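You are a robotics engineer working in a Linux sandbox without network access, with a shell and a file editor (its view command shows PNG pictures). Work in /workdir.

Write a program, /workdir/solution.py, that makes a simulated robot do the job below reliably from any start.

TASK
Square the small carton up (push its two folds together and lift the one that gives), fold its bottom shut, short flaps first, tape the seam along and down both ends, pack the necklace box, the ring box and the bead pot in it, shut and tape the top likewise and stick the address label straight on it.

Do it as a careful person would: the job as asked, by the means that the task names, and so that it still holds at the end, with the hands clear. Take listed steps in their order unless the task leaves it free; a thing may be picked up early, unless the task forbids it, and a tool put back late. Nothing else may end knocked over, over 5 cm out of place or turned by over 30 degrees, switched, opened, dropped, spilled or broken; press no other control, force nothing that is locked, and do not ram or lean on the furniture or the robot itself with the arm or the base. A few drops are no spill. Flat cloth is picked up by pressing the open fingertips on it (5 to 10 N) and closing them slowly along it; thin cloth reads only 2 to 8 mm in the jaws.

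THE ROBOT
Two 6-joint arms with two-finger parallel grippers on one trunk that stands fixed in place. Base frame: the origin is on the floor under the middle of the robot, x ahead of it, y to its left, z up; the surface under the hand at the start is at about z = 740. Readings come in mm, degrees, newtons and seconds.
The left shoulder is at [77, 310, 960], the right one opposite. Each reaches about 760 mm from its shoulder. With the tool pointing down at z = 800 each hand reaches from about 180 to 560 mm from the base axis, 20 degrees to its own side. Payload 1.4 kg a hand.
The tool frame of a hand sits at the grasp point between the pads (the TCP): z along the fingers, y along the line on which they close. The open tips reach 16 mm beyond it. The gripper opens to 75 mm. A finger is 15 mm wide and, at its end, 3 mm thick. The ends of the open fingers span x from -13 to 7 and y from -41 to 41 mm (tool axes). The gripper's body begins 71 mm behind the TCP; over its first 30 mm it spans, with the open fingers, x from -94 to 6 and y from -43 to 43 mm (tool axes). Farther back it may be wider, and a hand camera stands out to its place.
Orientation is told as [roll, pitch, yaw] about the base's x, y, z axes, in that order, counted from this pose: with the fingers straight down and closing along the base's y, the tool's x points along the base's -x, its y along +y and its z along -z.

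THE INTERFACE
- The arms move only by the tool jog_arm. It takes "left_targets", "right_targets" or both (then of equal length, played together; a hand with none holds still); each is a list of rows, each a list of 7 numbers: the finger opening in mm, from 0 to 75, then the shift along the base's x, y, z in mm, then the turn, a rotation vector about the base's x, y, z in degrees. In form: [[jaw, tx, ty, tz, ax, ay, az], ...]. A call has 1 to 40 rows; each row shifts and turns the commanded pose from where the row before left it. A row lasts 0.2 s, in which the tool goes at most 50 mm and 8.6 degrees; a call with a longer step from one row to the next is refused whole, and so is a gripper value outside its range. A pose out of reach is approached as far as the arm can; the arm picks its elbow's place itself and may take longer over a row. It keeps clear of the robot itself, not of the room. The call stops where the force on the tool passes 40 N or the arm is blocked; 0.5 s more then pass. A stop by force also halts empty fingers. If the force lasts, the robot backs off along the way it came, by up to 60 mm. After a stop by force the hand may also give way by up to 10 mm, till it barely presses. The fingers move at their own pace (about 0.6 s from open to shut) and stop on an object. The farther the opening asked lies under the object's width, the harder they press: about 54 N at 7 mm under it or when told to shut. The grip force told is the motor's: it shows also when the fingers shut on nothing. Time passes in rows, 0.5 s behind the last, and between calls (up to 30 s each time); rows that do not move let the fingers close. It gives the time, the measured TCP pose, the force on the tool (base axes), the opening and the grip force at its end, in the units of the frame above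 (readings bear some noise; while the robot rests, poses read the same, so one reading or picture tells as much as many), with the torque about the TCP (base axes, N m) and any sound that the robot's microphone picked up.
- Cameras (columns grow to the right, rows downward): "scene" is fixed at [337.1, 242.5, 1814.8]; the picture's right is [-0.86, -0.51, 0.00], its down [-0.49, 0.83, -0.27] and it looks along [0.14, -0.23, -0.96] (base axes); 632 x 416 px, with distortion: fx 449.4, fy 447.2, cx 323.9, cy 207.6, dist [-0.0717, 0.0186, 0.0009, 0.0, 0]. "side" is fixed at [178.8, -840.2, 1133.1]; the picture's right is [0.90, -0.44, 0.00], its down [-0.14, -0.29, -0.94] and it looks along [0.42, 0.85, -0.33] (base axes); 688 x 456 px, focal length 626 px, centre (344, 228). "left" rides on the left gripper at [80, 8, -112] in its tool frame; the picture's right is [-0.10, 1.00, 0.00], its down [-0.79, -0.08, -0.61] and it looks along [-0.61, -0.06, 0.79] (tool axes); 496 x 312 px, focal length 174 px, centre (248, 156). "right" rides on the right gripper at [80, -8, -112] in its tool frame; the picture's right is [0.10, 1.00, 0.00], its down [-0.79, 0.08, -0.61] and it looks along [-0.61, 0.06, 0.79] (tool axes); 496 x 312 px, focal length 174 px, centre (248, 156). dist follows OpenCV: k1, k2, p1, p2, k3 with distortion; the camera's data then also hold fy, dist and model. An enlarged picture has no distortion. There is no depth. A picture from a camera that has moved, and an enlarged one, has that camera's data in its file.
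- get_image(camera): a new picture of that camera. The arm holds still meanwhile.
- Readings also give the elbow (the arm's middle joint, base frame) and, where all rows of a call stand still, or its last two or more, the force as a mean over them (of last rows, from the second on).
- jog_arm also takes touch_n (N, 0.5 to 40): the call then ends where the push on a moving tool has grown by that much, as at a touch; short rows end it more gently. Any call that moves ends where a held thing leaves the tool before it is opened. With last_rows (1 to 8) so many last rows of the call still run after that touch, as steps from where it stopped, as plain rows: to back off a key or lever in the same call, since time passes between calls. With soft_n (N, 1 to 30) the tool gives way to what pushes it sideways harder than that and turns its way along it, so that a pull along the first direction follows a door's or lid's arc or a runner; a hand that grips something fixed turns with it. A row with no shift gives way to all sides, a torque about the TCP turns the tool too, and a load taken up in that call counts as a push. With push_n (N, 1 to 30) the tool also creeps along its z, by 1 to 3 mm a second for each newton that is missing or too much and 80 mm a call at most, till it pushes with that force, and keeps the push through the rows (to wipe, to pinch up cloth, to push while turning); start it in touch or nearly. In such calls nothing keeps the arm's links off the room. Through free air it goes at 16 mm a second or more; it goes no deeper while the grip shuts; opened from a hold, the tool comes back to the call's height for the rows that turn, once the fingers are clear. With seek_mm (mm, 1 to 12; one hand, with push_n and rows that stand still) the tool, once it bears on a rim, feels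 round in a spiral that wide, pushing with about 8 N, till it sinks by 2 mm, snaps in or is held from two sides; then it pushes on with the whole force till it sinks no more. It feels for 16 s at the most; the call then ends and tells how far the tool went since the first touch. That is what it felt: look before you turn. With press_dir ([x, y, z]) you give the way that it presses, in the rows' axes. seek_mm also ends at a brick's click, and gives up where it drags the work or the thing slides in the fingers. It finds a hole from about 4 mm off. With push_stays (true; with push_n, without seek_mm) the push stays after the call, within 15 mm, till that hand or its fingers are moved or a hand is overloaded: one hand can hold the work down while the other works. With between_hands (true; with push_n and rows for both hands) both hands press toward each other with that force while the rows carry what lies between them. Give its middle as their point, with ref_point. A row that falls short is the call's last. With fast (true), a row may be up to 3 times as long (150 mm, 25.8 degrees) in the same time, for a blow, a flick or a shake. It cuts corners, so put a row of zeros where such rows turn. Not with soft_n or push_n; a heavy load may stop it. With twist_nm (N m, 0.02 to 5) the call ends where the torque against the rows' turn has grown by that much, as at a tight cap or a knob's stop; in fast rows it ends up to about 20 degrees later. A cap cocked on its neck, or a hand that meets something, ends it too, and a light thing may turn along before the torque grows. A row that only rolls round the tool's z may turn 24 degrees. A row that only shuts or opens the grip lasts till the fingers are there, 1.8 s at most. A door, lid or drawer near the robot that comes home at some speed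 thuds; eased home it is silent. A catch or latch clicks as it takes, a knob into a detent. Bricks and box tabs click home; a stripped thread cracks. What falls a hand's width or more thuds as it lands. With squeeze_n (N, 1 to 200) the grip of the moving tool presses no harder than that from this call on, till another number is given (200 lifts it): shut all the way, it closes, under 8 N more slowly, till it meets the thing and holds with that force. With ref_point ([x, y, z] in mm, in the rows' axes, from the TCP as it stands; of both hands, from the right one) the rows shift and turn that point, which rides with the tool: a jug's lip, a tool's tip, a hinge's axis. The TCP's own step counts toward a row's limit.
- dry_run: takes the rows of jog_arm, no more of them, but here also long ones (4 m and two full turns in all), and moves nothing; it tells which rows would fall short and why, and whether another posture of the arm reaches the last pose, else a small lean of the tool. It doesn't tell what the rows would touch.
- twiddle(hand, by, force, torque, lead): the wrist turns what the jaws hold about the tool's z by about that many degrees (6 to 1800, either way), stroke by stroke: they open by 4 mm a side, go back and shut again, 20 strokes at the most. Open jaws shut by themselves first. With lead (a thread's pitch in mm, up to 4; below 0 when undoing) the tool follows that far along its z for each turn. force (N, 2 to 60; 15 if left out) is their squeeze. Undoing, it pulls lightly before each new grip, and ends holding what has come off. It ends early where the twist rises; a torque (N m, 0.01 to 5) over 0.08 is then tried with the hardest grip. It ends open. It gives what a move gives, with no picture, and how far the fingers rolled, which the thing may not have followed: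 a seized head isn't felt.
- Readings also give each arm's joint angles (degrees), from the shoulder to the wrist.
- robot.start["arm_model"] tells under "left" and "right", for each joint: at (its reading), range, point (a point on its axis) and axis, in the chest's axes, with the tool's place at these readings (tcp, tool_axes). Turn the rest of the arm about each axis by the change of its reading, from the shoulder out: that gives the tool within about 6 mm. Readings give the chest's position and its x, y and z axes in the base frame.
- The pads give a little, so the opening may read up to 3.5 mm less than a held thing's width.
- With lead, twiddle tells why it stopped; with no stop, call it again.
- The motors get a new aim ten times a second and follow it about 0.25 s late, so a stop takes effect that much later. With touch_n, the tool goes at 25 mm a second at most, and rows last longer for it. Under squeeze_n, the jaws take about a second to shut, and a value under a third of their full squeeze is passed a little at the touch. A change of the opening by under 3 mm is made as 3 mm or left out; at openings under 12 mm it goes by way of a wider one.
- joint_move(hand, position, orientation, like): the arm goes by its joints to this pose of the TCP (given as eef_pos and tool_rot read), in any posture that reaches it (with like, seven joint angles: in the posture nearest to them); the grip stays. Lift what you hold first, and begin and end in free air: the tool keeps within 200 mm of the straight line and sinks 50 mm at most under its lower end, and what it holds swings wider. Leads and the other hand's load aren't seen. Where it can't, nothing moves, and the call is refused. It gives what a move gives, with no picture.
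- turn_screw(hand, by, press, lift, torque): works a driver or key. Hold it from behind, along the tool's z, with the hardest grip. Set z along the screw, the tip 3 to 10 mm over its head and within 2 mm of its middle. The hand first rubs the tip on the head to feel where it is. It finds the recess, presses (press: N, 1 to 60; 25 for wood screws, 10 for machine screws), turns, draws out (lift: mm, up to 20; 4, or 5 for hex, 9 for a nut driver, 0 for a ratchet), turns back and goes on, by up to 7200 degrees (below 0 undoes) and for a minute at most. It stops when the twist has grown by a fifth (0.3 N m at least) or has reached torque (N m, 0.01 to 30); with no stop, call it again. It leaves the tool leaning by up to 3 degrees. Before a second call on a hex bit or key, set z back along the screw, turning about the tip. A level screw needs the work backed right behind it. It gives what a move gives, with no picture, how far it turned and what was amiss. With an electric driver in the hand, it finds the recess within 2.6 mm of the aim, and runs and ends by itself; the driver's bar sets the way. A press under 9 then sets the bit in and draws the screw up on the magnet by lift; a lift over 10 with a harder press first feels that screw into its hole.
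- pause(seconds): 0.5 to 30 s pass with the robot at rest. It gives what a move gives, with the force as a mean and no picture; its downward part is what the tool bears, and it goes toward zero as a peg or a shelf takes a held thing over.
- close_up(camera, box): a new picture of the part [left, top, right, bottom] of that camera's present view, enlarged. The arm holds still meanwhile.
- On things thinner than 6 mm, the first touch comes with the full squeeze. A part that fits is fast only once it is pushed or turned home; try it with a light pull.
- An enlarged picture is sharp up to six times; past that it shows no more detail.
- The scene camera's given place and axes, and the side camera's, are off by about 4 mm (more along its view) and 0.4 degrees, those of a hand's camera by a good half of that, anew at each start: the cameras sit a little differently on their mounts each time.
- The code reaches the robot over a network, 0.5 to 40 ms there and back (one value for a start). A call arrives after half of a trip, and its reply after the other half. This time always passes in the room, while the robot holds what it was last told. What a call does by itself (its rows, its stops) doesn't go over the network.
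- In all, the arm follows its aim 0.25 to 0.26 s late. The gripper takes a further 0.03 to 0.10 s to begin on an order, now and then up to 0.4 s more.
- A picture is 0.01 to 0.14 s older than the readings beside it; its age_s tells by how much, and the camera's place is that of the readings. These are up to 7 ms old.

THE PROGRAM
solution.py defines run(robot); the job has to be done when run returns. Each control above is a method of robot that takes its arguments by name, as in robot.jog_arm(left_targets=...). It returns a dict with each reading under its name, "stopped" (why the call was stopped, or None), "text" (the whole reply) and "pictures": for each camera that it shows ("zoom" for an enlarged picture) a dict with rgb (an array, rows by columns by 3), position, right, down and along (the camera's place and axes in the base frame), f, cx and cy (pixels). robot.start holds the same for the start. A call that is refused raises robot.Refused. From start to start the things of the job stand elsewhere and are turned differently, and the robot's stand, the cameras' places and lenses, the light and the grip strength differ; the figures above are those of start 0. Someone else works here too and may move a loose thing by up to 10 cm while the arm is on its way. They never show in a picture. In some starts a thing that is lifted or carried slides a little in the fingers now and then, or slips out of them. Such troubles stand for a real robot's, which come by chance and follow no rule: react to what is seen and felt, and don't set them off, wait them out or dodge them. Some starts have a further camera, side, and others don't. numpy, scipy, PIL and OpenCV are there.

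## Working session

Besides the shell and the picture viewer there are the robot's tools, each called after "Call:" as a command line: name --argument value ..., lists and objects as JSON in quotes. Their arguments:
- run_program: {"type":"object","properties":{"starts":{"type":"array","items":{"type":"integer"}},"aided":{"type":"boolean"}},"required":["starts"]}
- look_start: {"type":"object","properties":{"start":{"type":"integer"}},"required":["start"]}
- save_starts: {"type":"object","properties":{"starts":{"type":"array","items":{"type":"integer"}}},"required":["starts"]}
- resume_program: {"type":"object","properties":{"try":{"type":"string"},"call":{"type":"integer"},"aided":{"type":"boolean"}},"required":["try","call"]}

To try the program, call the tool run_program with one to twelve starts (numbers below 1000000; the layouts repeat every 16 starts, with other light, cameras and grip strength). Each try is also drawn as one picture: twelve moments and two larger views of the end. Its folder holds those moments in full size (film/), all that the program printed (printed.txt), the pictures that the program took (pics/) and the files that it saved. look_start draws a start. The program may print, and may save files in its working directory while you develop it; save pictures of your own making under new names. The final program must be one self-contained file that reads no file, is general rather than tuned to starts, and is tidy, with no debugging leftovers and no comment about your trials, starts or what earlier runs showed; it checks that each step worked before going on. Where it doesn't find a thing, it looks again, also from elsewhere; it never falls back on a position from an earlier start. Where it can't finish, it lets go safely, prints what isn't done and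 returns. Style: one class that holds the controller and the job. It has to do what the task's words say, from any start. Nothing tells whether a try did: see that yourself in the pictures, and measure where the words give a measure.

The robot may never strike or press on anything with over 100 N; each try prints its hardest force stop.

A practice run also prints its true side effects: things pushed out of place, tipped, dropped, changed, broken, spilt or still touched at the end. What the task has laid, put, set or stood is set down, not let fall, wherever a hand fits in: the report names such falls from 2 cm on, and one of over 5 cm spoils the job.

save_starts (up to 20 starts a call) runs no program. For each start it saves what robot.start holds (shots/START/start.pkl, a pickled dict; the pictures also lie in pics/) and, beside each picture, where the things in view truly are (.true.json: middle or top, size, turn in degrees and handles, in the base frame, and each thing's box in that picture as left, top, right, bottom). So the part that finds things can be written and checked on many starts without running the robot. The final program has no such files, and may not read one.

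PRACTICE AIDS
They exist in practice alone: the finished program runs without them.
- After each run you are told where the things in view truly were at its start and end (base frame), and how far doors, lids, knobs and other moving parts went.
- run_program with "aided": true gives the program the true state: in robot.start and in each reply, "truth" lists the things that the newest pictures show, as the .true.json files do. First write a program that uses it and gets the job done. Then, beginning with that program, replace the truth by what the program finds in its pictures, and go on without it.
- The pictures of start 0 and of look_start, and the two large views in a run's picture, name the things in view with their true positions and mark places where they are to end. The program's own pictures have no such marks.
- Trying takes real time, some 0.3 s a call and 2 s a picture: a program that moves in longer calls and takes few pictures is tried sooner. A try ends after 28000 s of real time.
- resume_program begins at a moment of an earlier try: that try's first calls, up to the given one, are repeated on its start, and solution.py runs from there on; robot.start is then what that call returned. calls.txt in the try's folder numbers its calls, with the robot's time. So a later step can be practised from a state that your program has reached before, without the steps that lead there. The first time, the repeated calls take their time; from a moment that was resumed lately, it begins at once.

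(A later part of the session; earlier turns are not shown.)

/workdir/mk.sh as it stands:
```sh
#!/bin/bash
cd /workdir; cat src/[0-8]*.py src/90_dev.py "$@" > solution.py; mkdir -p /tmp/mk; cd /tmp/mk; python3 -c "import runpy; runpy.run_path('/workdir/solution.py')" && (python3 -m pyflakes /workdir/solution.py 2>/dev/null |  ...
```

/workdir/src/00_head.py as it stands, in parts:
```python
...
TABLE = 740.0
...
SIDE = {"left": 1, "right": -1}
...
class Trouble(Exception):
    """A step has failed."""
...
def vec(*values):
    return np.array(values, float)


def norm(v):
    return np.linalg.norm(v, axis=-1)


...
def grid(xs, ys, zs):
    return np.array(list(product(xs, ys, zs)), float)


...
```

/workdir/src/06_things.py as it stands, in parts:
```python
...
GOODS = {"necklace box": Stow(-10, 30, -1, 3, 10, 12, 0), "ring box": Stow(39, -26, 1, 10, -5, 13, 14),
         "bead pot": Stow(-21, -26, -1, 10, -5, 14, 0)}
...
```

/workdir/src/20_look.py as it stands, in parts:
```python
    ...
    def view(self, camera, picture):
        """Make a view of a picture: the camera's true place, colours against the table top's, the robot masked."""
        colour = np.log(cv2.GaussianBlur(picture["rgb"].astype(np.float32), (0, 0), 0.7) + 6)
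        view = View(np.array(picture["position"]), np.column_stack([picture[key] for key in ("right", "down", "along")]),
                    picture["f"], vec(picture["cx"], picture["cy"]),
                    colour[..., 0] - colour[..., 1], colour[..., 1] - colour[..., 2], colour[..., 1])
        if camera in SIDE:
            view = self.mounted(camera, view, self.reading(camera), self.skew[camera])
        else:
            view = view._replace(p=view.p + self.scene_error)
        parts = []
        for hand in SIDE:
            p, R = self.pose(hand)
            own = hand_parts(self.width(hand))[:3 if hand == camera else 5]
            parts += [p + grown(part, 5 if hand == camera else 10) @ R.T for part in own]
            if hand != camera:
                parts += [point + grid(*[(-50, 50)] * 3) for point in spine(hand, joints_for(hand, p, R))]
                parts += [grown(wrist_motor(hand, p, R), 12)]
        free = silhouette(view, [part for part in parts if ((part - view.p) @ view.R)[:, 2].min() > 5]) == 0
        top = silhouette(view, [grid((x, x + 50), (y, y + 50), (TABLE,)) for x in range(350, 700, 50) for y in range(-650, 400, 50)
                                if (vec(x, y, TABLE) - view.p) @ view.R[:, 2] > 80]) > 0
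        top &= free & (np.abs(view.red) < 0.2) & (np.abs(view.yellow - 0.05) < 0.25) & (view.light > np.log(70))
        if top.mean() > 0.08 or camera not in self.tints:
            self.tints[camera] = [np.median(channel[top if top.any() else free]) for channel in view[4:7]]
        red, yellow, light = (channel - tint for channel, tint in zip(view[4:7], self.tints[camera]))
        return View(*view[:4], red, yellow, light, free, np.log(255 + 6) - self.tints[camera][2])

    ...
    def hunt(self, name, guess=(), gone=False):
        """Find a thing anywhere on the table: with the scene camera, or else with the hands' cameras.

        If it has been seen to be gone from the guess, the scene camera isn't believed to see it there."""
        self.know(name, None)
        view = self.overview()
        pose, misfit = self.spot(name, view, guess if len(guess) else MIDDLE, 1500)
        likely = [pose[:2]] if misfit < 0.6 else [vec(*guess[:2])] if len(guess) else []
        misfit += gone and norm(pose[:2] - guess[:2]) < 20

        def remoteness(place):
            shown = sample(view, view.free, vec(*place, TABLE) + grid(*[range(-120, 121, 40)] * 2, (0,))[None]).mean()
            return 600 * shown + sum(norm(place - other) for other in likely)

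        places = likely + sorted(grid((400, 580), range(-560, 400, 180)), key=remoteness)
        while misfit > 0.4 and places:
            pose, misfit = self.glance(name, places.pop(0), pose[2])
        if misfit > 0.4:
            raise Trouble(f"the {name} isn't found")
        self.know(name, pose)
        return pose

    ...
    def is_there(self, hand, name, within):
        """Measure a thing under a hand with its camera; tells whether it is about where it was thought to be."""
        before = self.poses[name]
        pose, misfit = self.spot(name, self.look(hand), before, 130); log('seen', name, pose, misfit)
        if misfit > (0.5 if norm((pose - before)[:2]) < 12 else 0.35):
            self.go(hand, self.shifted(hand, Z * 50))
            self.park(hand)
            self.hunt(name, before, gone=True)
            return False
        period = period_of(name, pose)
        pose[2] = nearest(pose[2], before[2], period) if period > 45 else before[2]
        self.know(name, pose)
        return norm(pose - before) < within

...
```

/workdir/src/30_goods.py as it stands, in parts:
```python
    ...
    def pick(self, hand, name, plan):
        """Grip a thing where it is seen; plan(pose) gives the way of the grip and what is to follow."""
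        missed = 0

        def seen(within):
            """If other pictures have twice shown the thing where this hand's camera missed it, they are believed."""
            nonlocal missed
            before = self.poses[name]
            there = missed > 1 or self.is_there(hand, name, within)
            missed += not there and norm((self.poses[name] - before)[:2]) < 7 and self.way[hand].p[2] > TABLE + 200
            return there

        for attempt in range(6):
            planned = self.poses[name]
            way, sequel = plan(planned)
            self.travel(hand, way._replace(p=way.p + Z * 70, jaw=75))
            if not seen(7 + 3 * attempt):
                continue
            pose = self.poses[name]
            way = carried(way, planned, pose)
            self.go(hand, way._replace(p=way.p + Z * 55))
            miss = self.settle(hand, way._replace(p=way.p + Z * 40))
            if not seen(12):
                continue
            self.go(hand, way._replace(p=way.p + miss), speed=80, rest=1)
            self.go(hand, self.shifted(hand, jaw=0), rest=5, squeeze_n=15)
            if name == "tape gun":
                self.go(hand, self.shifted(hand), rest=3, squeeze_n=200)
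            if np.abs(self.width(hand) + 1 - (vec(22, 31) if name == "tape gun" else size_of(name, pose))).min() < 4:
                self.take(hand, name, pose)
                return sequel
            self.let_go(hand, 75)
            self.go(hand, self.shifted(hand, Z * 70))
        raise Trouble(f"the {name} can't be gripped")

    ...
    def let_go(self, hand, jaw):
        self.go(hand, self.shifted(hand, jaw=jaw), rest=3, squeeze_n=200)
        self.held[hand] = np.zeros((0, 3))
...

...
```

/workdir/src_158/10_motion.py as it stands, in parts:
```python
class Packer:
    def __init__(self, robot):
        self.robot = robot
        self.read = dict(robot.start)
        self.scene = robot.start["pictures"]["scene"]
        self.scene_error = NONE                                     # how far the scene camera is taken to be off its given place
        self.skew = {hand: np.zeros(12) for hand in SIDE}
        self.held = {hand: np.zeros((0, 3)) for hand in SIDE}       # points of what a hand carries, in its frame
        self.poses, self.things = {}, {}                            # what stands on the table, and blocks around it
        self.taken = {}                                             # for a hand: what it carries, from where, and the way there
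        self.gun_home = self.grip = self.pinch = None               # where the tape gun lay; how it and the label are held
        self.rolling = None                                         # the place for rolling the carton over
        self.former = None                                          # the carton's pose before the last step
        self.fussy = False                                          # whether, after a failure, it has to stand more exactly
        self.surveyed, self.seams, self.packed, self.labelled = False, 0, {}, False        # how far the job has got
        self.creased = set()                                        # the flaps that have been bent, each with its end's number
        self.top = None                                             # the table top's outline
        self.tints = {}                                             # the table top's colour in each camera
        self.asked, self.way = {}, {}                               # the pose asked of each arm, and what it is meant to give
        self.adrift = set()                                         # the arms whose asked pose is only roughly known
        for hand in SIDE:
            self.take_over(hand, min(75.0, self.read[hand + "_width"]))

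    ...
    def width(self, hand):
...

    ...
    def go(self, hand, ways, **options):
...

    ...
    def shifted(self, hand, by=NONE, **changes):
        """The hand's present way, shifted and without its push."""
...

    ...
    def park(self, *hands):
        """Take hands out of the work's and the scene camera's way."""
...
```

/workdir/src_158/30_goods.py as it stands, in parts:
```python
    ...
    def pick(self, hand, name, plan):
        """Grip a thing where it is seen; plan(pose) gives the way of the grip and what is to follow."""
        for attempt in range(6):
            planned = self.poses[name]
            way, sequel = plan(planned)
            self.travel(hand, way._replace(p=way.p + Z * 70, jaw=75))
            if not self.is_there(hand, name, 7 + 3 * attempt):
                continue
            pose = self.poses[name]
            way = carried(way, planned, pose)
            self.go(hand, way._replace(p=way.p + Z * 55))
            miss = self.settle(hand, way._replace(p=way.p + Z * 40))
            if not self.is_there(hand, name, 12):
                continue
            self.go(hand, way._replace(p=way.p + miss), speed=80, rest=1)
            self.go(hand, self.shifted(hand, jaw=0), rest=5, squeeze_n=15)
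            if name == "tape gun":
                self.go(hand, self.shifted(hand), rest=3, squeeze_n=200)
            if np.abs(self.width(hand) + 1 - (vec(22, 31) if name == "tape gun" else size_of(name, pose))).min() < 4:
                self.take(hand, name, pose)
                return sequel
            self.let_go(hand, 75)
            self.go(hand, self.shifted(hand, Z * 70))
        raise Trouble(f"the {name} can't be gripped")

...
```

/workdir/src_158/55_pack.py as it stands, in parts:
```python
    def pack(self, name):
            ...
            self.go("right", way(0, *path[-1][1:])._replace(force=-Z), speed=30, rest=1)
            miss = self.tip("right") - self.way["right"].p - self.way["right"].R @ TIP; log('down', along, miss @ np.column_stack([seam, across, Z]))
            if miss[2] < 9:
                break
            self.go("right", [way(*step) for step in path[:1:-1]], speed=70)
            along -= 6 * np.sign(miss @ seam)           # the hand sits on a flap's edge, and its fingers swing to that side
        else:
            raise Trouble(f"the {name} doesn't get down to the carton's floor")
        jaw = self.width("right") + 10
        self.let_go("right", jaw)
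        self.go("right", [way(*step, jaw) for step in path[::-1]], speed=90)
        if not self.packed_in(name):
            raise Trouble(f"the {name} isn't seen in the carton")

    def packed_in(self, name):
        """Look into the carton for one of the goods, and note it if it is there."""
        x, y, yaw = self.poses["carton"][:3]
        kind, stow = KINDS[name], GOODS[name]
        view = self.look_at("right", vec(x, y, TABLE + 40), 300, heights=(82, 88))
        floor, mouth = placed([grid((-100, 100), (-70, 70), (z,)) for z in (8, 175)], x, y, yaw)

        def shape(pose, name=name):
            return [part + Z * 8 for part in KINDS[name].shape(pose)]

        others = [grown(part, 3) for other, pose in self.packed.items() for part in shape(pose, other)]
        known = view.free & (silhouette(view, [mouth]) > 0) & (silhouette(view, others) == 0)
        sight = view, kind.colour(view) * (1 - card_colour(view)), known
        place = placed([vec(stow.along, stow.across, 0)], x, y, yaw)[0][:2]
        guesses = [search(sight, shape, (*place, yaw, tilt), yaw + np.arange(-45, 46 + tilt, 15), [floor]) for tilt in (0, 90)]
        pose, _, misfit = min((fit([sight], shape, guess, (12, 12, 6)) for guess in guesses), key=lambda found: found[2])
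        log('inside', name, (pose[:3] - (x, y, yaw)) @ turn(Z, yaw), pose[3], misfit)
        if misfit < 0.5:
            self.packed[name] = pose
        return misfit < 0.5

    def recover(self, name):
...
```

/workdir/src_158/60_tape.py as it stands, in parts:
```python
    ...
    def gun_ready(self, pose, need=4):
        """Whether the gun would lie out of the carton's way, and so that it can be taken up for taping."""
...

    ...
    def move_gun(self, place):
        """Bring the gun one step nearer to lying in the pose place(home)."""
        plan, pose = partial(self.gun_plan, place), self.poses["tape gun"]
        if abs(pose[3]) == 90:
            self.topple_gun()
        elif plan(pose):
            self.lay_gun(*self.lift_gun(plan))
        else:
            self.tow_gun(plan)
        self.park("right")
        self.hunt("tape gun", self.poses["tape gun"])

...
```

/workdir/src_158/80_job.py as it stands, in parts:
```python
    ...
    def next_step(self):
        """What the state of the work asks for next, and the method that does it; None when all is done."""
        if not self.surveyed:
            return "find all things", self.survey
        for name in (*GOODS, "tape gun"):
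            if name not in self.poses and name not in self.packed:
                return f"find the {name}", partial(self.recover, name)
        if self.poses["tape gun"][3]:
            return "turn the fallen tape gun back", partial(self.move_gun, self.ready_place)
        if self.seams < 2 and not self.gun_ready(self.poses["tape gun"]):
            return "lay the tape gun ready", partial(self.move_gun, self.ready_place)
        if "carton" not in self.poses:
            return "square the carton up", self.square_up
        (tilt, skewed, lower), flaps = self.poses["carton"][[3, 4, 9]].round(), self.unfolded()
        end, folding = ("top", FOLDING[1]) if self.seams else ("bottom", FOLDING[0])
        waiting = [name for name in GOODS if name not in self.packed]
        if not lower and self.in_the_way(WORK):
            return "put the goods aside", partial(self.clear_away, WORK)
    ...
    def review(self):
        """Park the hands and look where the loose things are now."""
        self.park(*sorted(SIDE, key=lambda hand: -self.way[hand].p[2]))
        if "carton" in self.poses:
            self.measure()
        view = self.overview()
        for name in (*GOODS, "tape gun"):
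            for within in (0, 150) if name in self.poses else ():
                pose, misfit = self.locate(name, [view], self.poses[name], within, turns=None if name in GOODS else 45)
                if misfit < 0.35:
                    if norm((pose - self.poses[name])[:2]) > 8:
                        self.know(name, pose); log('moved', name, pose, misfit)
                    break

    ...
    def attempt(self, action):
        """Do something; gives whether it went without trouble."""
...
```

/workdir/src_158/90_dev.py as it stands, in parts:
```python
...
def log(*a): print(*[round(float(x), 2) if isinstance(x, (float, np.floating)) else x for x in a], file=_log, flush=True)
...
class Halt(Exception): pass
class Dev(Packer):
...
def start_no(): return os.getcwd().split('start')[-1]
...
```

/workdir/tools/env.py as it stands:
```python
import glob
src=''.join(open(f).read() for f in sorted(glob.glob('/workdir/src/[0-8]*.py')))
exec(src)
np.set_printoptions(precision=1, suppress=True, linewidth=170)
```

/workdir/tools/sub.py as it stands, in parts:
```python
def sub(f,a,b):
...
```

```bash
cd /workdir && python3 - <<'E'
exec(open('/workdir/tools/sub.py').read())
s=open('src/30_goods.py').read()
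a=s.index('        missed = 0\n'); b=s.index('        for attempt in range(6):')
s=s[:a]+s[b:]
s=s.replace('if not seen(7 + 3 * attempt):','if not self.is_there(hand, name, 7 + 3 * attempt):').replace('if not seen(12):','if not self.is_there(hand, name, 12):')
open('src/30_goods.py','w').write(s)
sub('30_goods.py','''            self.let_go(hand, 75)
            self.go(hand, self.shifted(hand, Z * 70))
        raise Trouble(f"the {name} can't be gripped")''','''            self.overlooked[hand, name] = 0
            self.let_go(hand, 75)
            self.go(hand, self.shifted(hand, Z * 70))
        raise Trouble(f"the {name} can't be gripped")''')
sub('20_look.py','''tells whether it is about where it was thought to be."""
        before = self.poses[name]
''','''tells whether it is about where it was thought to be.

        If that camera keeps missing what other pictures show, they are believed."""
        before, missed = self.poses[name], self.overlooked[hand, name]
        if missed > 2:
            return True
''')
sub('20_look.py','''            self.go(hand, self.shifted(hand, Z * 50))
            self.park(hand)
            self.hunt(name, before, gone=True)
''','''            self.overlooked[hand, name] += 1
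            self.go(hand, self.shifted(hand, Z * 50))
            self.park(hand)
            self.hunt(name, before, gone=not missed)
''')
sub('10_motion.py','''        self.asked, self.way = {}, {} ''','''        self.overlooked = Counter()                                 # how often a hand's camera has missed a thing
        self.asked, self.way = {}, {} ''')
# packed by feel
sub('55_pack.py','''        jaw = self.width("right") + 10
''','''        jaw, felt = self.width("right") + 10, self.width("right") > 35
''')
sub('55_pack.py','''        if not self.packed_in(name):
            raise''','''        if not self.packed_in(name, felt):
            raise''')
sub('55_pack.py','''    def packed_in(self, name):
        """Look into the carton for one of the goods, and note it if it is there."""''','''    def packed_in(self, name, felt=False):
        """Look into the carton for one of the goods, and note it if it is seen there or was felt between the fingers there."""''')
sub('55_pack.py','''        if misfit < 0.5:
            self.packed[name] = pose
        return misfit < 0.5
''','''        if misfit < 0.5 or felt:
            self.packed[name] = pose if misfit < 0.5 else vec(*place, yaw, 0)
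        return name in self.packed
''')
sub('80_job.py','not self.gun_ready(self.poses["tape gun"]):','not self.gun_ready(self.poses["tape gun"], 7 if self.fussy else 4):')
sub('80_job.py','''        for hand in SIDE:
            if len(self.held[hand]):
                self.attempt(partial(self.let_go, hand, 75))
''','''        for hand in SIDE:
            if len(self.held[hand]) and hand not in self.taken:
                self.attempt(partial(self.let_go, hand, 75))
''')
E
cat src/70_label.py; ./lg.sh 158 2>/dev/null | awk '/start112/,/start113/' | grep -v "t#" | cut -c1-200 | sed -n 1,80p
```

```text
    # ---------------------------------------------------------------- the label
    # It is pinched by its overhanging end; a pinch is how far the hand swings off its length, and the camera's side.

    @staticmethod
    def label_way(point, yaw, pinch, pitch, jaw=0.0):
        """The way that holds the label at a point, heading for yaw and sloping down along its length."""
        swing, side = pinch
        return touch(point, turn(level(yaw + 90), pitch) @ axes(level(yaw + swing), side * level(yaw + swing + 90)), jaw)

    def find_label(self):
        """Measure the label on its feeder; it heads away from its overhanging end."""
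        feeder = self.poses["feeder"]
        point = vec(*feeder[:2], LABEL_HEIGHT)
        for look in (partial(self.overview, point, 330), partial(self.look_at, "left", point, 230)):
            pose, misfit = self.locate("label", [look()], feeder, 130, but=("feeder",))
            if misfit < 0.2:
                self.know("label", pose)
                return vec(*pose[:2], LABEL_HEIGHT), nearest(pose[2], heading(feeder - pose), 180)
        raise Trouble("the label isn't seen on its feeder")

    def label_plan(self, middle, yaw):
        """The ways that pinch the label, its pinch and how much room these and the sticking on leave."""
        def ways(pinch, pitch):
            forward = level(yaw + pinch[0])
            R = turn(np.cross(Z, forward), pitch) @ self.label_way(NONE, yaw, pinch, 0).R
            point = middle - level(yaw) * 31 - level(yaw + 90) * 10 * sin(pinch[0])
            return [touch(point + offset, R, jaw) for offset, jaw in
                    ((Z * 25 - forward * 45, 36), (-forward * 34, 36), (NONE, 36), (Z * 15 - level(yaw) * 8, 0), (Z * 70 - level(yaw) * 20, 0))]

        def room(pinch, pitch):
            lying = [self.label_way(self.label_spot(-33) + Z * up, self.poses["carton"][2], pinch, 25) for up in (5, 60)]
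            return min(self.ease("left", ways(pinch, pitch), self.others("feeder", "label")), self.ease("left", lying, FIXED),
                       self.gap(self.hand_points("left", *ways(pinch, pitch)[2][:3]), ["feeder"]) + 5)

        options = product(product(range(-70, -9, 10), (1, -1)), (20, 30, 40))
        pinch, pitch = max(options, key=lambda option: min(room(*option), 8) - 0.03 * abs(option[0][0]) - 0.06 * option[1])
        return ways(pinch, pitch), pinch, room(pinch, pitch)

    def label_spot(self, along):
        """A point on the middle line of the label's place, which is on the far long flap."""
        _, seam, across = self.frame()
        return self.rim() + seam * along + across * 35

    def take_label(self):
        """Pinch the label and peel it off its feeder."""
        ways, self.pinch, room = self.label_plan(*self.find_label())
        if room < 7.5 and not self.stands_at(self.rolling):
            self.slide(self.rolling)
            self.review()
            ways, self.pinch, room = self.label_plan(*self.find_label())
        if room < 2:
            raise Trouble("the label can't be reached")
        self.travel("left", ways[0])
        self.know("label", None)
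        miss = self.settle("left", ways[1])
        ways = [way._replace(p=way.p + miss) for way in ways[2:]]
        self.go("left", ways[0], speed=50, rest=1)
        self.go("left", ways[0]._replace(jaw=0), rest=4)
        flat = self.label_way(NONE, 0, self.pinch, 0)
        self.held["left"] = (grid((-15, 30, 78), (-32, 32), (-10, 0)) - flat.p) @ flat.R
        self.go("left", ways[1:], speed=35, rest=1)

    def stick_label(self):
        """Lay the label on the carton, along its seam, and press it on with the right hand."""
        if not len(self.held["left"]):
            self.take_label()
        yaw, across = self.poses["carton"][2], self.frame()[2]
        miss, askew = NONE, 0.0

        def hanging(pose):          # the label from the fingertips on
            return [vec(*pose[:2], self.tip("left")[2]) + grid((0, 76), (-30, 30), (0,)) @ turn(Y, 32).T @ turn(Z, pose[2]).T]

        def lay(along, up, jaw=0.0):
            return self.label_way(self.label_spot(along) - miss + Z * up, yaw - askew, self.pinch, 25, jaw)

        def press(along, aside, up=0.0, force=0.0):
            return touch(self.label_spot(along) + across * aside + Z * up, grasp_axes(-across, -22), 30, -Z * force)

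        def dab(*spots):
            for spot in spots:
                self.go("right", [self.shifted("right", Z * 12), press(*spot, 12), press(*spot, 3)], speed=80)
                self.go("right", press(*spot, 0, 7), speed=40, rest=3)

        self.travel("left", lay(-20, 75))
        view = self.overview(self.label_spot(0) + Z * 50, 380)
        pose, _, misfit = fit([self.sight(view, "label", ("feeder", "carton"))], hanging, (*self.tip("left")[:2], yaw), (8, 8, 5))
        if misfit > 0.3:
            self.let_go("left", 30)
            raise Trouble("the label isn't in the hand")
        self.confirm(view)
        miss, askew = (vec(*pose[:2], 0) - self.tip("left")) * vec(1, 1, 0), pose[2] - yaw; self.trace_label('fit', miss, askew, misfit)
        miss = miss - self.settle("left", lay(-20, 55))
        self.go("left", [lay(-20, 40), lay(-27, 25), lay(-33, 6)], speed=30, rest=1)
        self.travel("right", press(24, 0, 50))
        dab((24, 0))
        self.go("left", lay(-33, 12, 12), speed=30, rest=2)
        self.held["left"] = np.zeros((0, 3))
        self.go("left", [lay(-58, 14, 12), lay(-90, 40, 12)], speed=25); self.trace_label('away')
        self.park("left")
        dab(*product((8, 24), (-15, 15)), *product((-8, -24), (15, -15)))
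        self.go("right", self.shifted("right", Z * 60))
        self.park("right")
        self.measure()
        self.labelled = self.label_stuck()
        if not self.labelled:
            raise Trouble("the label isn't seen to lie straight on the carton")

    def label_stuck(self):
        middle, yaw = self.label_spot(0), self.poses["carton"][2]
        sight = self.sight(self.overview(middle, 330), "label", ("feeder", "carton"))
        pose, _, misfit = fit([sight], lambda pose: [part + Z * (middle[2] - LABEL_HEIGHT) for part in KINDS["label"].shape(pose)],
                              (*middle[:2], yaw), (12, 12, 6)); log('label', pose - (*middle[:2], yaw), misfit); self.trace_label('end')
        return misfit < 0.2 and abs(pose[2] - yaw) < 6
== runs/158_start112
STEP #0 0s find all things
frame [-8.  -0.2  0. ]
STEP #47 86s lay the tape gun ready
seen tape gun [ 435.7 -510.3    5.1    0.     0. ] 0.04
seen tape gun [ 438.1 -509.5    5.2    0.     0. ] 0.04
STEP #69 115s square the carton up
seen ring box [281.4  49.7 -37.8   0. ] 0.2
seen ring box [282.   49.8 -38.5   0. ] 0.18
seen necklace box [366.7  56.4  80.8   0. ] 0.02
seen necklace box [366.4  56.6  80.7   0. ] 0.02
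dragged [ 544.  -165.   -96.6] [ 450. -140.  -84.] [ 473.2 -153.2  -90.9]
dragged [ 473.2 -153.2  -90.9] [ 450. -140.  -84.] [ 460.5 -144.8  -85.6]
dragged [ 460.5 -144.8  -85.6] [ 450. -140.  -84.] [ 459.4 -144.2  -85.3]
dragged [ 459.4 -144.2  -85.3] [ 450. -140.  -84.] [ 457.5 -143.2  -85. ]
dragged [ 457.5 -143.2  -85. ] [ 450. -140.  -84.] [ 455.2 -142.2  -84.7]
flat 337.46
span 23 321.17
   m#169 0.02 [ 460 -148  -66   90    8    0    0    0    0    0]  wall None bot None None None None top None None None None
STEP #170 354s stand the carton with its bottom up
pinch (27, 60, 30) 6
   m#180 0.08 [ 469 -170  -53    0  -23    0    0    0   -3    0]  wall None bot None None None None top None None None None
STEP #181 380s fold the bottom's right flap
   m#190 0.07 [ 475 -184  -52    0   -3    0   70    0   -3    0]  wall None bot None None None None top None None None None
STEP #191 411s fold the bottom's left flap
   m#200 0.05 [ 467 -160  -47    0   -3   70   70    0   -3    0]  wall None bot None None None None top None None None None
STEP #201 443s fold the bottom's far flap
bend (0, 4.5) 2.7 [-1.5  0.9 -0.1] [0.2 0.7 0.1]
bend (30, 5, 0.15) 2.7 [-1.6  1.1  0.2] [0.2 1.3 0.2]
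bend (45, 5) 2.7 [-2.2  0.1 -0.4] [0.2 1.1 0.3]
bend (84, 4.5) 2.7 [-1.6  0.5 -0.8] [-0.2  1.1  0.1]
   m#219 0.05 [ 465 -163  -48    0   -3   85   85    0   38    0]  wall None bot None None None None top None None None None
STEP #220 484s fold the bottom's near flap
bend (30, 5, 0.15) 2.7 [-3.6 -0.7  1. ] [ 1.1 -0.5 -0.9]
bend (45, 5) 2.7 [-3.  -0.9 -0. ] [ 1.  -0.6 -0.7]
bend (84, 4.5) 2.7 [-3.5 -1.2 -0.7] [ 1.2 -1.  -0.3]
   m#233 0.05 [ 461 -163  -48    0   -2   85   85   38   38    0]  wall None bot None None None None top None None None None
STEP #234 511s slide the carton to where it can tape the bottom
axle 1 6.76
   m#244 0.05 [ 442 -107  -36    0   -1   85   85   38   38    0]  wall None bot None None None None top None None None None
STEP #245 546s tape the bottom
seen tape gun [ 439.3 -561.    24.5    0.     0. ] 0.02
seen tape gun [ 438.5 -562.    24.6    0.     0. ] 0.02
   !#260 stopped in row 3 (right hand): the held thing left the tool; the commanded pose is now the measured one
TROUBLE #260 an arm was stopped (stopped in row 3 (right hand): the held thing left the tool; the commanded pose is now the measured one) ['tape:1867', 'tape_seam:1826', 'approach:729', 'tra
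   m#269 0.05 [391 -70 -35   0  -1  85  85  38  38   0]  wall None bot None None None None top None None None None
STEP #270 595s find the tape gun
   m#272 0.05 [391 -70 -34   0  -1  85  85  38  38   0]  wall None bot None None None None top None None None None
STEP #273 595s turn the fallen tape gun back
tow [ 628.5 -373.  -186.2  180.    -5. ] [ 430.  -430.  -186.2  180.    -5. ]
   m#280 0.05 [391 -70 -34   0  -1  85  85  38  38   0]  wall None bot None None None None top None None None None
STEP #281 616s turn the fallen tape gun back
seen tape gun [ 430.6 -428.9 -187.5  180.    -5. ] 0.15
seen tape gun [ 431.1 -428.6 -187.3  180.    -5. ] 0.14
   !#292 stopped in row 11 (right hand): the held thing left the tool; the commanded pose is now the measured one
TROUBLE #292 an arm was stopped (stopped in row 11 (right hand): the held thing left the tool; the commanded pose is now the measured one) ['move_gun:1789', 'lay_gun:1713', 'carry_gun:1708',
   m#299 0.05 [391 -70 -35   0  -1  85  85  38  38   0]  wall None bot None None None None top None None None None
STEP #300 646s find the tape gun
   m#330 0.05 [391 -70 -34   0  -1  85  85  38  38   0]  wall None bot None None None None top None None None None
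STEP #331 716s turn the fallen tape gun back
TROUBLE #331 the right arm can't reach its goal ['move_gun:1787', 'topple_gun:1756', 'fingertips:1742', 'travel:716', 'path:677']
   m#336 0.05 [391 -70 -34   0  -2  85  85  38  38   0]  wall None bot None None None None top None None None None
STEP #337 724s turn the fallen tape gun back
TROUBLE #337 the right arm can't reach its goal ['move_gun:1787', 'topple_gun:1756', 'fingertips:1742', 'travel:716', 'path:677']
   m#342 0.05 [391 -70 -34   0  -1  85  85  38  38   0]  wall None bot None None None None top None None None None
STEP #343 732s turn the fallen tape gun back
TROUBLE #343 the right arm can't reach its goal ['move_gun:1787', 'topple_gun:1756', 'fingertips:1742', 'travel:716', 'path:677']
   m#348 0.05 [391 -70 -34   0  -1  85  85  38  38   0]  wall None bot None None None None top None None None None
STEP #349 739s turn the fallen tape gun back
TROUBLE #349 the right arm can't reach its goal ['move_gun:1787', 'topple_gun:1756', 'fingertips:1742', 'travel:716', 'path:677']
   m#354 0.05 [391 -70 -34   0  -1  85  85  38  38   0]  wall None bot None None None None top None None None None
STEP #355 747s turn the fallen tape gun back
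TROUBLE #355 the right arm can't reach its goal ['move_gun:1787', 'topple_gun:1756', 'fingertips:1742', 'travel:716', 'path:677']
   m#360 0.05 [391 -70 -34   0  -1  85  85  38  38   0]  wall None bot None None None None top None None None None
STEP #361 755s turn the fallen tape gun back
TROUBLE #361 the right arm can't reach its goal ['move_gun:1787', 'topple_gun:1756', 'fingertips:1742', 'travel:716', 'path:677']
   m#366 0.05 [391 -70 -34   0  -1  85  85  38  38   0]  wall None bot None None None None top None None None None
STEP #367 763s turn the fallen tape gun back
TROUBLE #367 the right arm can't reach its goal ['move_gun:1787', 'topple_gun:1756', 'fingertips:1742', 'travel:716', 'path:677']
   m#372 0.05 [391 -70 -34   0   0  85  85  38  38   0]  wall None bot None None None None top None None None None
```

```bash
cd /workdir && python3 - <<'E'
exec(open('/workdir/tools/sub.py').read())
sub('80_job.py','not self.gun_ready(self.poses["tape gun"], 7 if self.fussy else 4):','not self.gun_ready(self.poses["tape gun"]):')
sub('80_job.py','''if norm((pose - self.poses[name])[:2]) > 8:''','''if norm((pose - self.poses[name])[:2]) > (8 if name in GOODS else 20):''')
sub('60_tape.py','''        plan, pose = partial(self.gun_plan, place), self.poses["tape gun"]
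        if abs(pose[3]) == 90:''','''        plan, pose = partial(self.gun_plan, place), self.poses["tape gun"]
        if self.fussy:
            pose = self.hunt("tape gun", pose)
        if abs(pose[3]) == 90:''')
E
cat dev/r.py dev/go.py; cat dev/q8b.py; ./mk.sh dev/go.py; (python3 dev/l9.py 2>&1 | tail -15)
```

```text
def main(c,n):
    c.restore(CK[n]); c.__dict__.setdefault("creased",set()); c.adrift=set(ADRIFT); c.work()
ADRIFT=[]
def main(c,n):
    c.work()
exec(open('/workdir/tools/fake.py').read())
import sys
for n in map(int,sys.argv[1:]):
    t=time.time(); c=Fake(n); g=c.poses['tape gun']; 
    c.know('tape gun',{5:(444,-408,5,0,0),1:(548,-613,5,0,0),14:(449,-613,5,0,0)}.get(n,g)); c.gun_home=None
    print('== layout',n,c.poses['tape gun']); c.work(); print(c.steps[-3:],len(c.steps),c.robot.n,round(c.least,1),round(time.time()-t)); print({k:v for k,v in c.stat.items() if v[0]<6 or v[1]<15})
built
137_start81 622 [ 5.3 -1.   0.2] 0.008 white 0.44 top 0.44 tint 136.0
137_start85 533 [-2.1  3.6  0.4] 0.008 white 0.39 top 0.39 tint 171.0
137_start87 601 [-0.3 -0.5 -0.2] 0.009 white 0.41 top 0.41 tint 144.0
137_start88 635 [-2.4  1.6 -1.8] 0.009 white 0.42 top 0.43 tint 143.0
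153_start100 664 [-0.   0.5 -2.1] 0.01 white 0.44 top 0.44 tint 129.0
153_start102 643 [-1.4  2.  -1.3] 0.008 white 0.44 top 0.44 tint 135.0
153_start91 689 [-1.9  2.   0.3] 0.017 white 0.46 top 0.46 tint 138.0
153_start94 667 [-4.6 -1.2  0.1] 0.017 white 0.44 top 0.45 tint 150.0
153_start95 667 [ 1.  -1.3 -1. ] 0.049 white 0.21 top 0.21 tint 205.0
153_start96 646 [-4.6  1.3 -0.3] 0.021 white 0.46 top 0.47 tint 141.0
153_start98 621 [ 0.3  4.6 -0.2] 0.02 white 0.42 top 0.42 tint 140.0
153_start99 673 [ 2.2  1.7 -1. ] 0.009 white 0.45 top 0.45 tint 127.0
```

```bash
cd /workdir && cat > dev/a.py <<'E'
CK={'103':'158_103_291','106':'158_106_445','107':'158_107_406','112':'158_112_300'}
STOP[0]=None
_ns=Dev.next_step
def _count(self,seen=[]):
    seen.append(1)
    if len(seen)>{'103':3,'106':3,'107':3,'112':5}[start_no()]: _ns(self); log('halt'); raise Halt()
    return _ns(self)
Dev.next_step=_count
E
./mk.sh dev/r.py dev/a.py; grep STEP runs/158_start103/log.txt | sed -n 10,16p;  grep STEP runs/158_start106/log.txt | sed -n 14,24p; grep STEP runs/158_start107/log.txt | sed -n 14,24p; (timeout 300 python3 dev/q8b.py 1 2>&1 | tail -5)
```

```text
built
STEP #188 433s tape the bottom
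STEP #280 577s slide the carton to where it can roll the carton over
STEP #291 616s roll the carton over
STEP #302 654s slide the carton to where it can roll the carton over
STEP #313 688s roll the carton over
STEP #324 726s slide the carton to where it can roll the carton over
STEP #335 760s roll the carton over
STEP #356 740s stand the carton with its top up
STEP #368 771s pack the necklace box
STEP #404 838s pack the ring box
STEP #445 908s pack the bead pot
STEP #494 1016s pack the bead pot
STEP #543 1123s pack the bead pot
STEP #597 1234s pack the bead pot
STEP #660 1351s pack the bead pot
STEP #709 1459s pack the bead pot
STEP #758 1567s pack the bead pot
STEP #797 1658s pack the bead pot
STEP #327 676s pack the necklace box
STEP #367 738s pack the ring box
STEP #406 806s pack the bead pot
STEP #451 892s find the bead pot
STEP #498 981s find the bead pot
STEP #545 1071s find the bead pot
STEP #592 1162s find the bead pot
STEP #639 1252s find the bead pot
STEP #686 1342s find the bead pot
STEP #729 1425s pack the bead pot
STEP #735 1434s pack the bead pot
                                              ~~~~~~^^
  File "<string>", line 2147, in work
  File "<string>", line 2124, in attempt
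  File "<string>", line 1635, in pack
TypeError: Fake.packed_in() takes 2 positional arguments but 3 were given
```

```bash
cd /workdir && grep -n "packed_in" tools/fake.py && sed -i 's/def packed_in(s,\s*\([a-z]*\))/def packed_in(s,\1,felt=False)/; s/def packed_in(self,\s*\([a-z]*\))/def packed_in(self,\1,felt=False)/' tools/fake.py && grep -n "packed_in" tools/fake.py; (timeout 300 python3 dev/q8b.py 1 2>&1 | tail -5); ./mk.sh dev/r.py dev/a.py
```

```text
43:    def packed_in(s,name): s.packed[name]=NONE; return True
43:    def packed_in(s,name,felt=False): s.packed[name]=NONE; return True
== layout 1 [ 548. -613.    5.    0.    0.]
The carton is packed, taped and labelled.
['tape the top', 'stick the label on', 'put the tape gun back'] 24 437 4.5 57
{'pickr': [9, -11, 'tape gun', 0, 0, array([0., 0., 0., 0., 0., 0.])], 'pickTr': [9, -11, 'tape gun', 0, 0, array([0., 0., 0., 0., 0., 0.])]}
built
```

Call:
resume_program --try "158_start103" --call 291

```text
start 103: the program ran to its end; ended at 745 s after 60 calls; force stops 0; side effects: none; picture: runs/160_start103/film.png
truly, at the start (base frame, mm): small carton middle [447.0, -38.0, 742.0], turned 1.0 degrees; necklace box middle [479.0, 248.0, 753.0], turned 76.0 degrees; small carton inside top [447.0, -83.0, 813.0], turned 1.0 degrees; ring box middle [379.0, 146.0, 758.0], turned -175.0 degrees; bead pot middle [358.0, 219.0, 767.0], turned -178.0 degrees; address label middle [604.0, 238.0, 815.0], turned -122.0 degrees; small carton left bottom flap middle [418.0, -121.0, 748.0], turned to 0.0 degrees (shut 90.0, open 0.0); small carton left wall middle [416.0, -39.0, 748.0], turned to 2.0 degrees (shut 90.0, open 0.0); small carton front bottom flap middle [448.0, -124.0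, 742.0], turned to 0.0 degrees (shut 90.0, open 0.0); small carton left top flap middle [415.0, 44.0, 748.0], turned to 0.0 degrees (shut 90.0, open 0.0); small carton front top flap middle [445.0, 48.0, 742.0], turned to 0.0 degrees (shut 90.0, open 0.0); small carton back bottom flap middle [588.0, -122.0, 751.0], turned to 0.0 degrees (shut 90.0, open 0.0); small carton back wall middle [586.0, -35.0, 751.0], turned to 178.0 degrees (shut 90.0, open 0.0); small carton right bottom flap middle [618.0, -117.0, 744.0], turned to -0.0 degrees (shut 90.0, open 0.0); small carton back top flap middle [585.0, 51.0, 751.0], turned to 0.0 degrees (shut 90.0, open 0.0); label feeder middle [636.0, 217.0, 777.0], turned -122.0 degrees
truly, at the end (base frame, mm): small carton middle [543.0, -138.0, 792.0], turned -54.0 degrees; necklace box middle [506.0, -163.0, 760.0], turned 124.0 degrees; small carton inside top [485.0, -180.0, 748.0], turned -54.0 degrees; ring box middle [379.0, 146.0, 758.0], turned -175.0 degrees; bead pot middle [358.0, 219.0, 767.0], turned -178.0 degrees; address label middle [604.0, 238.0, 815.0], turned -122.0 degrees; red tape gun middle [489.0, -569.0, 769.0], turned 26.0 degrees; small carton back top flap middle [428.0, -223.0, 879.0], turned to 1.3 degrees (shut 90.0, open 0.0); small carton back wall middle [428.0, -223.0, 792.0], turned to 90.7 degrees (shut 90.0, open 0.0); small carton right top flap middle [545.0, -263.0, 875.0], turned to -0.0 degrees (shut 90.0, open 0.0)
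truly, parts that move: small carton left bottom flap turns from 90 (shut) to 0 (open) degrees: 0 at the start, 0 to 90 on the way, 89.9 at the end; small carton left wall turns from 90 (shut) to 0 (open) degrees: 2 at the start, 2 to 89.3 on the way, 89.3 at the end; small carton front bottom flap turns from 90 (shut) to 0 (open) degrees: 0 at the start, 0 to 90.3 on the way, 90.2 at the end; small carton left top flap turns from 90 (shut) to 0 (open) degrees: 0 at the start, -1.5 to 0 on the way, -1.4 at the end; small carton front top flap turns from 90 (shut) to 0 (open) degrees: 0 at the start, -22.3 to 1.1 on the way, -5.3 at the end; small carton back bottom flap turns from 90 (shut) to 0 (open) degrees: 0 at the start, 0 to 90.3 on the way, 90.3 at the end; small carton back wall turns from 90 (shut) to 0 (open) degrees: 178 at the start, 90.7 to 178 on the way, 90.7 at the end; small carton right bottom flap turns from 90 (shut) to 0 (open) degrees: -0 at the start, -0 to 90 on the way, 89.9 at the end
```

Call:
resume_program --try "158_start106" --call 445

```text
start 106: the program ran to its end; ended at 1013 s after 44 calls; force stops 0; side effects: none; picture: runs/161_start106/film.png
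truly, at the start (base frame, mm): small carton middle [475.0, -180.0, 742.0], turned -90.0 degrees; necklace box middle [601.0, -38.0, 753.0], turned 9.0 degrees; small carton inside top [430.0, -180.0, 813.0], turned -90.0 degrees; ring box middle [441.0, 187.0, 758.0], turned -140.0 degrees; bead pot middle [342.0, 143.0, 767.0], turned -43.0 degrees; address label middle [588.0, 80.0, 815.0], turned -90.0 degrees; small carton front bottom flap middle [389.0, -180.0, 742.0], turned to 0.0 degrees (shut 90.0, open 0.0); small carton left bottom flap middle [393.0, -150.0, 748.0], turned to 0.0 degrees (shut 90.0, open 0.0); small carton back bottom flap middle [389.0, -320.0, 751.0], turned to 0.0 degrees (shut 90.0, open 0.0); small carton left wall middle [475.0, -150.0, 748.0], turned to 2.0 degrees (shut 90.0, open 0.0); small carton back wall middle [475.0, -320.0, 751.0], turned to 178.0 degrees (shut 90.0, open 0.0); small carton left top flap middle [557.0, -150.0, 748.0], turned to 0.0 degrees (shut 90.0, open 0.0); small carton front top flap middle [561.0, -180.0, 742.0], turned to 0.0 degrees (shut 90.0, open 0.0); small carton back top flap middle [561.0, -320.0, 751.0], turned to 0.0 degrees (shut 90.0, open 0.0); label feeder middle [626.0, 80.0, 777.0], turned -90.0 degrees; red tape gun middle [498.0, -563.0, 769.0], turned 5.0 degrees
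truly, at the end (base frame, mm): small carton middle [526.0, -155.0, 792.0], turned -56.0 degrees; necklace box middle [493.0, -170.0, 760.0], turned -53.0 degrees; small carton inside top [467.0, -195.0, 748.0], turned -56.0 degrees; ring box middle [472.0, -242.0, 765.0], turned 125.0 degrees; bead pot middle [437.0, -197.0, 773.0], turned 91.0 degrees; address label middle [588.0, 80.0, 815.0], turned -90.0 degrees; red tape gun middle [491.0, -563.0, 769.0], turned 32.0 degrees; small carton back top flap middle [408.0, -235.0, 879.0], turned to 1.1 degrees (shut 90.0, open 0.0); small carton back wall middle [407.0, -235.0, 792.0], turned to 90.3 degrees (shut 90.0, open 0.0); small carton right top flap middle [505.0, -251.0, 850.0], turned to 71.6 degrees (shut 90.0, open 0.0); small carton right wall middle [524.0, -279.0, 792.0], turned to 89.7 degrees (shut 90.0, open 0.0)
truly, parts that move: small carton front bottom flap turns from 90 (shut) to 0 (open) degrees: 0 at the start, -1.4 to 90.3 on the way, 90.2 at the end; small carton left bottom flap turns from 90 (shut) to 0 (open) degrees: 0 at the start, 0 to 135.2 on the way, 89.8 at the end; small carton back bottom flap turns from 90 (shut) to 0 (open) degrees: 0 at the start, -20.5 to 90.3 on the way, 90.2 at the end; small carton left wall turns from 90 (shut) to 0 (open) degrees: 2 at the start, 2 to 135 on the way, 89.7 at the end; small carton back wall turns from 90 (shut) to 0 (open) degrees: 178 at the start, 45 to 178 on the way, 90.3 at the end; small carton left top flap turns from 90 (shut) to 0 (open) degrees: 0 at the start, -1.6 to 132.3 on the way, 73.7 at the end; small carton front top flap turns from 90 (shut) to 0 (open) degrees: 0 at the start, -20.4 to 2.6 on the way, -6.3 at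 the end; small carton back top flap turns from 90 (shut) to 0 (open) degrees: 0 at the start, 0 to 1.7 on the way, 1.1 at the end
```

Call:
resume_program --try "158_start107" --call 406

```text
start 107: the program ran to its end; ended at 951 s after 62 calls; force stops 0; side effects: none; picture: runs/162_start107/film.png
truly, at the start (base frame, mm): necklace box middle [412.0, 84.0, 753.0], turned 177.0 degrees; small carton inside top [379.0, -292.0, 813.0], turned -63.0 degrees; ring box middle [364.0, -50.0, 758.0], turned 149.0 degrees; bead pot middle [404.0, 210.0, 767.0], turned 14.0 degrees; address label middle [556.0, 36.0, 815.0], turned -127.0 degrees; small carton left bottom flap middle [332.0, -282.0, 748.0], turned to 0.0 degrees (shut 90.0, open 0.0); small carton front bottom flap middle [342.0, -310.0, 742.0], turned to 0.0 degrees (shut 90.0, open 0.0); small carton left wall middle [405.0, -245.0, 748.0], turned to 2.0 degrees (shut 90.0, open 0.0); small carton left top flap middle [479.0, -207.0, 748.0], turned to 0.0 degrees (shut 90.0, open 0.0); small carton front top flap middle [496.0, -233.0, 742.0], turned to 0.0 degrees (shut 90.0, open 0.0); small carton back bottom flap middle [405.0, -435.0, 751.0], turned to 0.0 degrees (shut 90.0, open 0.0); small carton back wall middle [482.0, -396.0, 751.0], turned to 178.0 degrees (shut 90.0, open 0.0); small carton right bottom flap middle [422.0, -460.0, 744.0], turned to -0.0 degrees (shut 90.0, open 0.0); small carton back top flap middle [559.0, -357.0, 751.0], turned to 0.0 degrees (shut 90.0, open 0.0); label feeder middle [587.0, 13.0, 777.0], turned -127.0 degrees; red tape gun middle [499.0, -563.0, 769.0], turned 5.0 degrees
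truly, at the end (base frame, mm): small carton middle [533.0, -152.0, 792.0], turned -55.0 degrees; necklace box middle [503.0, -171.0, 760.0], turned 126.0 degrees; small carton inside top [473.0, -193.0, 748.0], turned -55.0 degrees; ring box middle [478.0, -237.0, 765.0], turned 125.0 degrees; bead pot middle [444.0, -197.0, 773.0], turned 11.0 degrees; address label middle [556.0, 36.0, 815.0], turned -127.0 degrees; small carton back top flap middle [415.0, -234.0, 879.0], turned to 1.5 degrees (shut 90.0, open 0.0); red tape gun middle [513.0, -576.0, 769.0], turned 26.0 degrees; small carton back wall middle [414.0, -234.0, 792.0], turned to 90.2 degrees (shut 90.0, open 0.0); small carton right top flap middle [512.0, -249.0, 851.0], turned to 70.3 degrees (shut 90.0, open 0.0); small carton right wall middle [531.0, -277.0, 792.0], turned to 89.8 degrees (shut 90.0, open 0.0)
truly, parts that move: small carton left bottom flap turns from 90 (shut) to 0 (open) degrees: 0 at the start, 0 to 135.2 on the way, 89.8 at the end; small carton front bottom flap turns from 90 (shut) to 0 (open) degrees: 0 at the start, -0.9 to 90.3 on the way, 90.2 at the end; small carton left wall turns from 90 (shut) to 0 (open) degrees: 2 at the start, 2 to 135 on the way, 89.8 at the end; small carton left top flap turns from 90 (shut) to 0 (open) degrees: 0 at the start, -1.7 to 132.8 on the way, 73.4 at the end; small carton front top flap turns from 90 (shut) to 0 (open) degrees: 0 at the start, -23 to 2.7 on the way, -6.8 at the end; small carton back bottom flap turns from 90 (shut) to 0 (open) degrees: 0 at the start, -28.4 to 90.3 on the way, 90.2 at the end; small carton back wall turns from 90 (shut) to 0 (open) degrees: 178 at the start, 45 to 178 on the way, 90.2 at the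 end; small carton right bottom flap turns from 90 (shut) to 0 (open) degrees: -0 at the start, -0 to 126.2 on the way, 89.8 at the end
```

Call:
resume_program --try "158_start112" --call 300

```text
start 112: the program ran to its end; ended at 647 s after 1 calls; force stops 0; side effects: none; picture: runs/163_start112/film.png
truly, at the start (base frame, mm): necklace box middle [378.0, 56.0, 753.0], turned 81.0 degrees; small carton inside top [508.0, -159.0, 813.0], turned -96.0 degrees; ring box middle [292.0, 49.0, 758.0], turned 53.0 degrees; bead pot middle [315.0, 266.0, 767.0], turned 86.0 degrees; address label middle [554.0, 98.0, 815.0], turned -69.0 degrees; small carton left bottom flap middle [473.0, -125.0, 748.0], turned to 0.0 degrees (shut 90.0, open 0.0); small carton front bottom flap middle [466.0, -155.0, 742.0], turned to 0.0 degrees (shut 90.0, open 0.0); small carton back bottom flap middle [451.0, -294.0, 751.0], turned to 0.0 degrees (shut 90.0, open 0.0); small carton right bottom flap middle [452.0, -324.0, 744.0], turned to -0.0 degrees (shut 90.0, open 0.0); label feeder middle [589.0, 111.0, 777.0], turned -69.0 degrees; small carton left wall middle [555.0, -134.0, 748.0], turned to 2.0 degrees (shut 90.0, open 0.0); small carton back wall middle [537.0, -303.0, 751.0], turned to 178.0 degrees (shut 90.0, open 0.0); small carton right wall middle [533.0, -333.0, 744.0], turned to 2.0 degrees (shut 90.0, open 0.0); small carton left top flap middle [637.0, -143.0, 748.0], turned to 0.0 degrees (shut 90.0, open 0.0); small carton front top flap middle [638.0, -174.0, 742.0], turned to 0.0 degrees (shut 90.0, open 0.0); small carton back top flap middle [623.0, -313.0, 751.0], turned to 0.0 degrees (shut 90.0, open 0.0)
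truly, at the end (base frame, mm): small carton middle [358.0, -130.0, 861.0], turned -34.0 degrees; necklace box middle [407.0, 177.0, 753.0], turned 82.0 degrees; small carton inside top [398.0, -71.0, 906.0], turned -34.0 degrees; ring box middle [310.0, 158.0, 758.0], turned 54.0 degrees; bead pot middle [315.0, 266.0, 767.0], turned 86.0 degrees; address label middle [554.0, 98.0, 815.0], turned -69.0 degrees; red tape gun middle [410.0, -576.0, 767.0], turned 180.0 degrees; small carton front bottom flap middle [371.0, -111.0, 939.0], turned to 40.4 degrees (shut 90.0, open 0.0)
truly, parts that move: small carton left bottom flap turns from 90 (shut) to 0 (open) degrees: 0 at the start, 0 to 137 on the way, 86.7 at the end; small carton front bottom flap turns from 90 (shut) to 0 (open) degrees: 0 at the start, -1.2 to 82.4 on the way, 40.4 at the end; small carton back bottom flap turns from 90 (shut) to 0 (open) degrees: 0 at the start, -22.2 to 83.1 on the way, 33.4 at the end; small carton right bottom flap turns from 90 (shut) to 0 (open) degrees: -0 at the start, -0 to 130.5 on the way, 86 at the end; small carton left wall turns from 90 (shut) to 0 (open) degrees: 2 at the start, 2 to 135 on the way, 89.1 at the end; small carton back wall turns from 90 (shut) to 0 (open) degrees: 178 at the start, 45 to 178 on the way, 90.9 at the end; small carton right wall turns from 90 (shut) to 0 (open) degrees: 2 at the start, 2 to 135 on the way, 89.1 at the end; small carton left top flap turns from 90 (shut) to 0 (open) degrees: 0 at the start, 0 to 0 on the way, 0 at the end
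FAILED TypeError("grid() missing 1 required positional argument: 'zs'")
```

```bash
cd /workdir && for r in 160 161 162 163; do ./lg.sh $r "t#|bend" | cut -c1-220; done; python3 - <<'E'
exec(open('/workdir/tools/sub.py').read())
sub('20_look.py','''vec(*place, TABLE) + grid(*[range(-120, 121, 40)] * 2, (0,))[None]).mean()''','''vec(*place, 0) + grid(*[range(-120, 121, 40)] * 2, (TABLE,))[None]).mean()''')
sub('20_look.py','''sorted(grid((400, 580), range(-560, 400, 180)), key=remoteness)''','''sorted(map(np.array, product((400, 580), range(-560, 400, 180))), key=remoteness)''')
E
./mk.sh dev/r.py dev/a.py
```

```text
== runs/160_start103
STEP #291 616s roll the carton over
axle 1 8.92
   m#301 0.02 [ 480 -156  -56   90   -2   90   90   90   90    0]  wall None bot None None None None top None None None None
STEP #302 652s stand the carton with its top up
pinch (27, 60, 30) 6
   m#312 0.04 [ 487 -186  -55    0    2    0    0    0   -3   90]  wall None bot None None None None top None None None None
STEP #313 678s pack the necklace box
seen necklace box [476.5 252.3  75.    0. ] 0.02
seen necklace box [476.5 252.3  75.3   0. ] 0.02
seen necklace box [359.9  40.3 136.4   0. ] 0.04
seen necklace box [359.8  39.9 136.4   0. ] 0.04
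down -10 [-2.2 -4.9 -0.9]
inside necklace box [-10.9  26.6  -0.9] 0.0 0.16
   m#350 0.04 [ 481 -178  -54    0    0    0    0    0   -3   90]  wall None bot None None None None top None None None None
STEP #351 745s pack the ring box
halt
END cpu 10.59
== runs/161_start106
STEP #445 908s pack the bead pot
seen bead pot [342.8 144.7  -7.1   0. ] 0.17
seen bead pot [341.6 145.7 -12.2   0. ] 0.14
seen bead pot [343.8 144.8  -9.3   0. ] 0.15
down -21 [-2.1 -3.4 -2.7]
inside bead pot [-14.  -32.8 -47.2] 0.0 0.21
   m#468 0.05 [ 475 -194  -56    0    2    0    0    0   -3   90]  wall None bot None None None None top None None None None
STEP #469 950s fold the top's right flap
   m#478 0.05 [ 478 -196  -56    0    0    0   70    0   -3   90]  wall None bot None None None None top None None None None
STEP #479 980s fold the top's left flap
   m#488 0.05 [ 478 -195  -56    0   -1   70   70    0   -3   90]  wall None bot None None None None top None None None None
STEP #489 1013s fold the top's far flap
halt
END cpu 4.8
== runs/162_start107
STEP #406 806s pack the bead pot
seen bead pot [406.  213.   -2.8   0. ] 0.17
seen bead pot [405.6 214.2 -10.9   0. ] 0.18
seen bead pot [406.1 215.1  -3.6   0. ] 0.23
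seen bead pot [372.4  36.4  -4.7   0. ] 0.21
seen bead pot [373.6  35.8 -18.2   0. ] 0.19
seen bead pot [372.7  35.2  -4.6   0. ] 0.36
down -21 [ 1.4 -1.2 -1.4]
inside bead pot [-10.5 -30.6 -42.7] 0.0 0.16
   m#447 0.03 [ 480 -194  -54    0   -1    0    0    0   -3   90]  wall None bot None None None None top None None None None
STEP #448 888s fold the top's right flap
   m#457 0.04 [ 483 -198  -56    0    0    0   70    0   -3   90]  wall None bot None None None None top None None None None
STEP #458 919s fold the top's left flap
   m#467 0.04 [ 482 -195  -56    0    0   70   70    0   -3   90]  wall None bot None None None None top None None None None
STEP #468 951s fold the top's far flap
halt
END cpu 23.79
== runs/163_start112
STEP #300 646s find the tape gun
run:2277 main:2282 work:2147 attempt:2273 attempt:2124 logged:2268 recover:1663 hunt:909 TypeError("grid() missing 1 required positional argument: 'zs'")
END cpu 0.74
built
```

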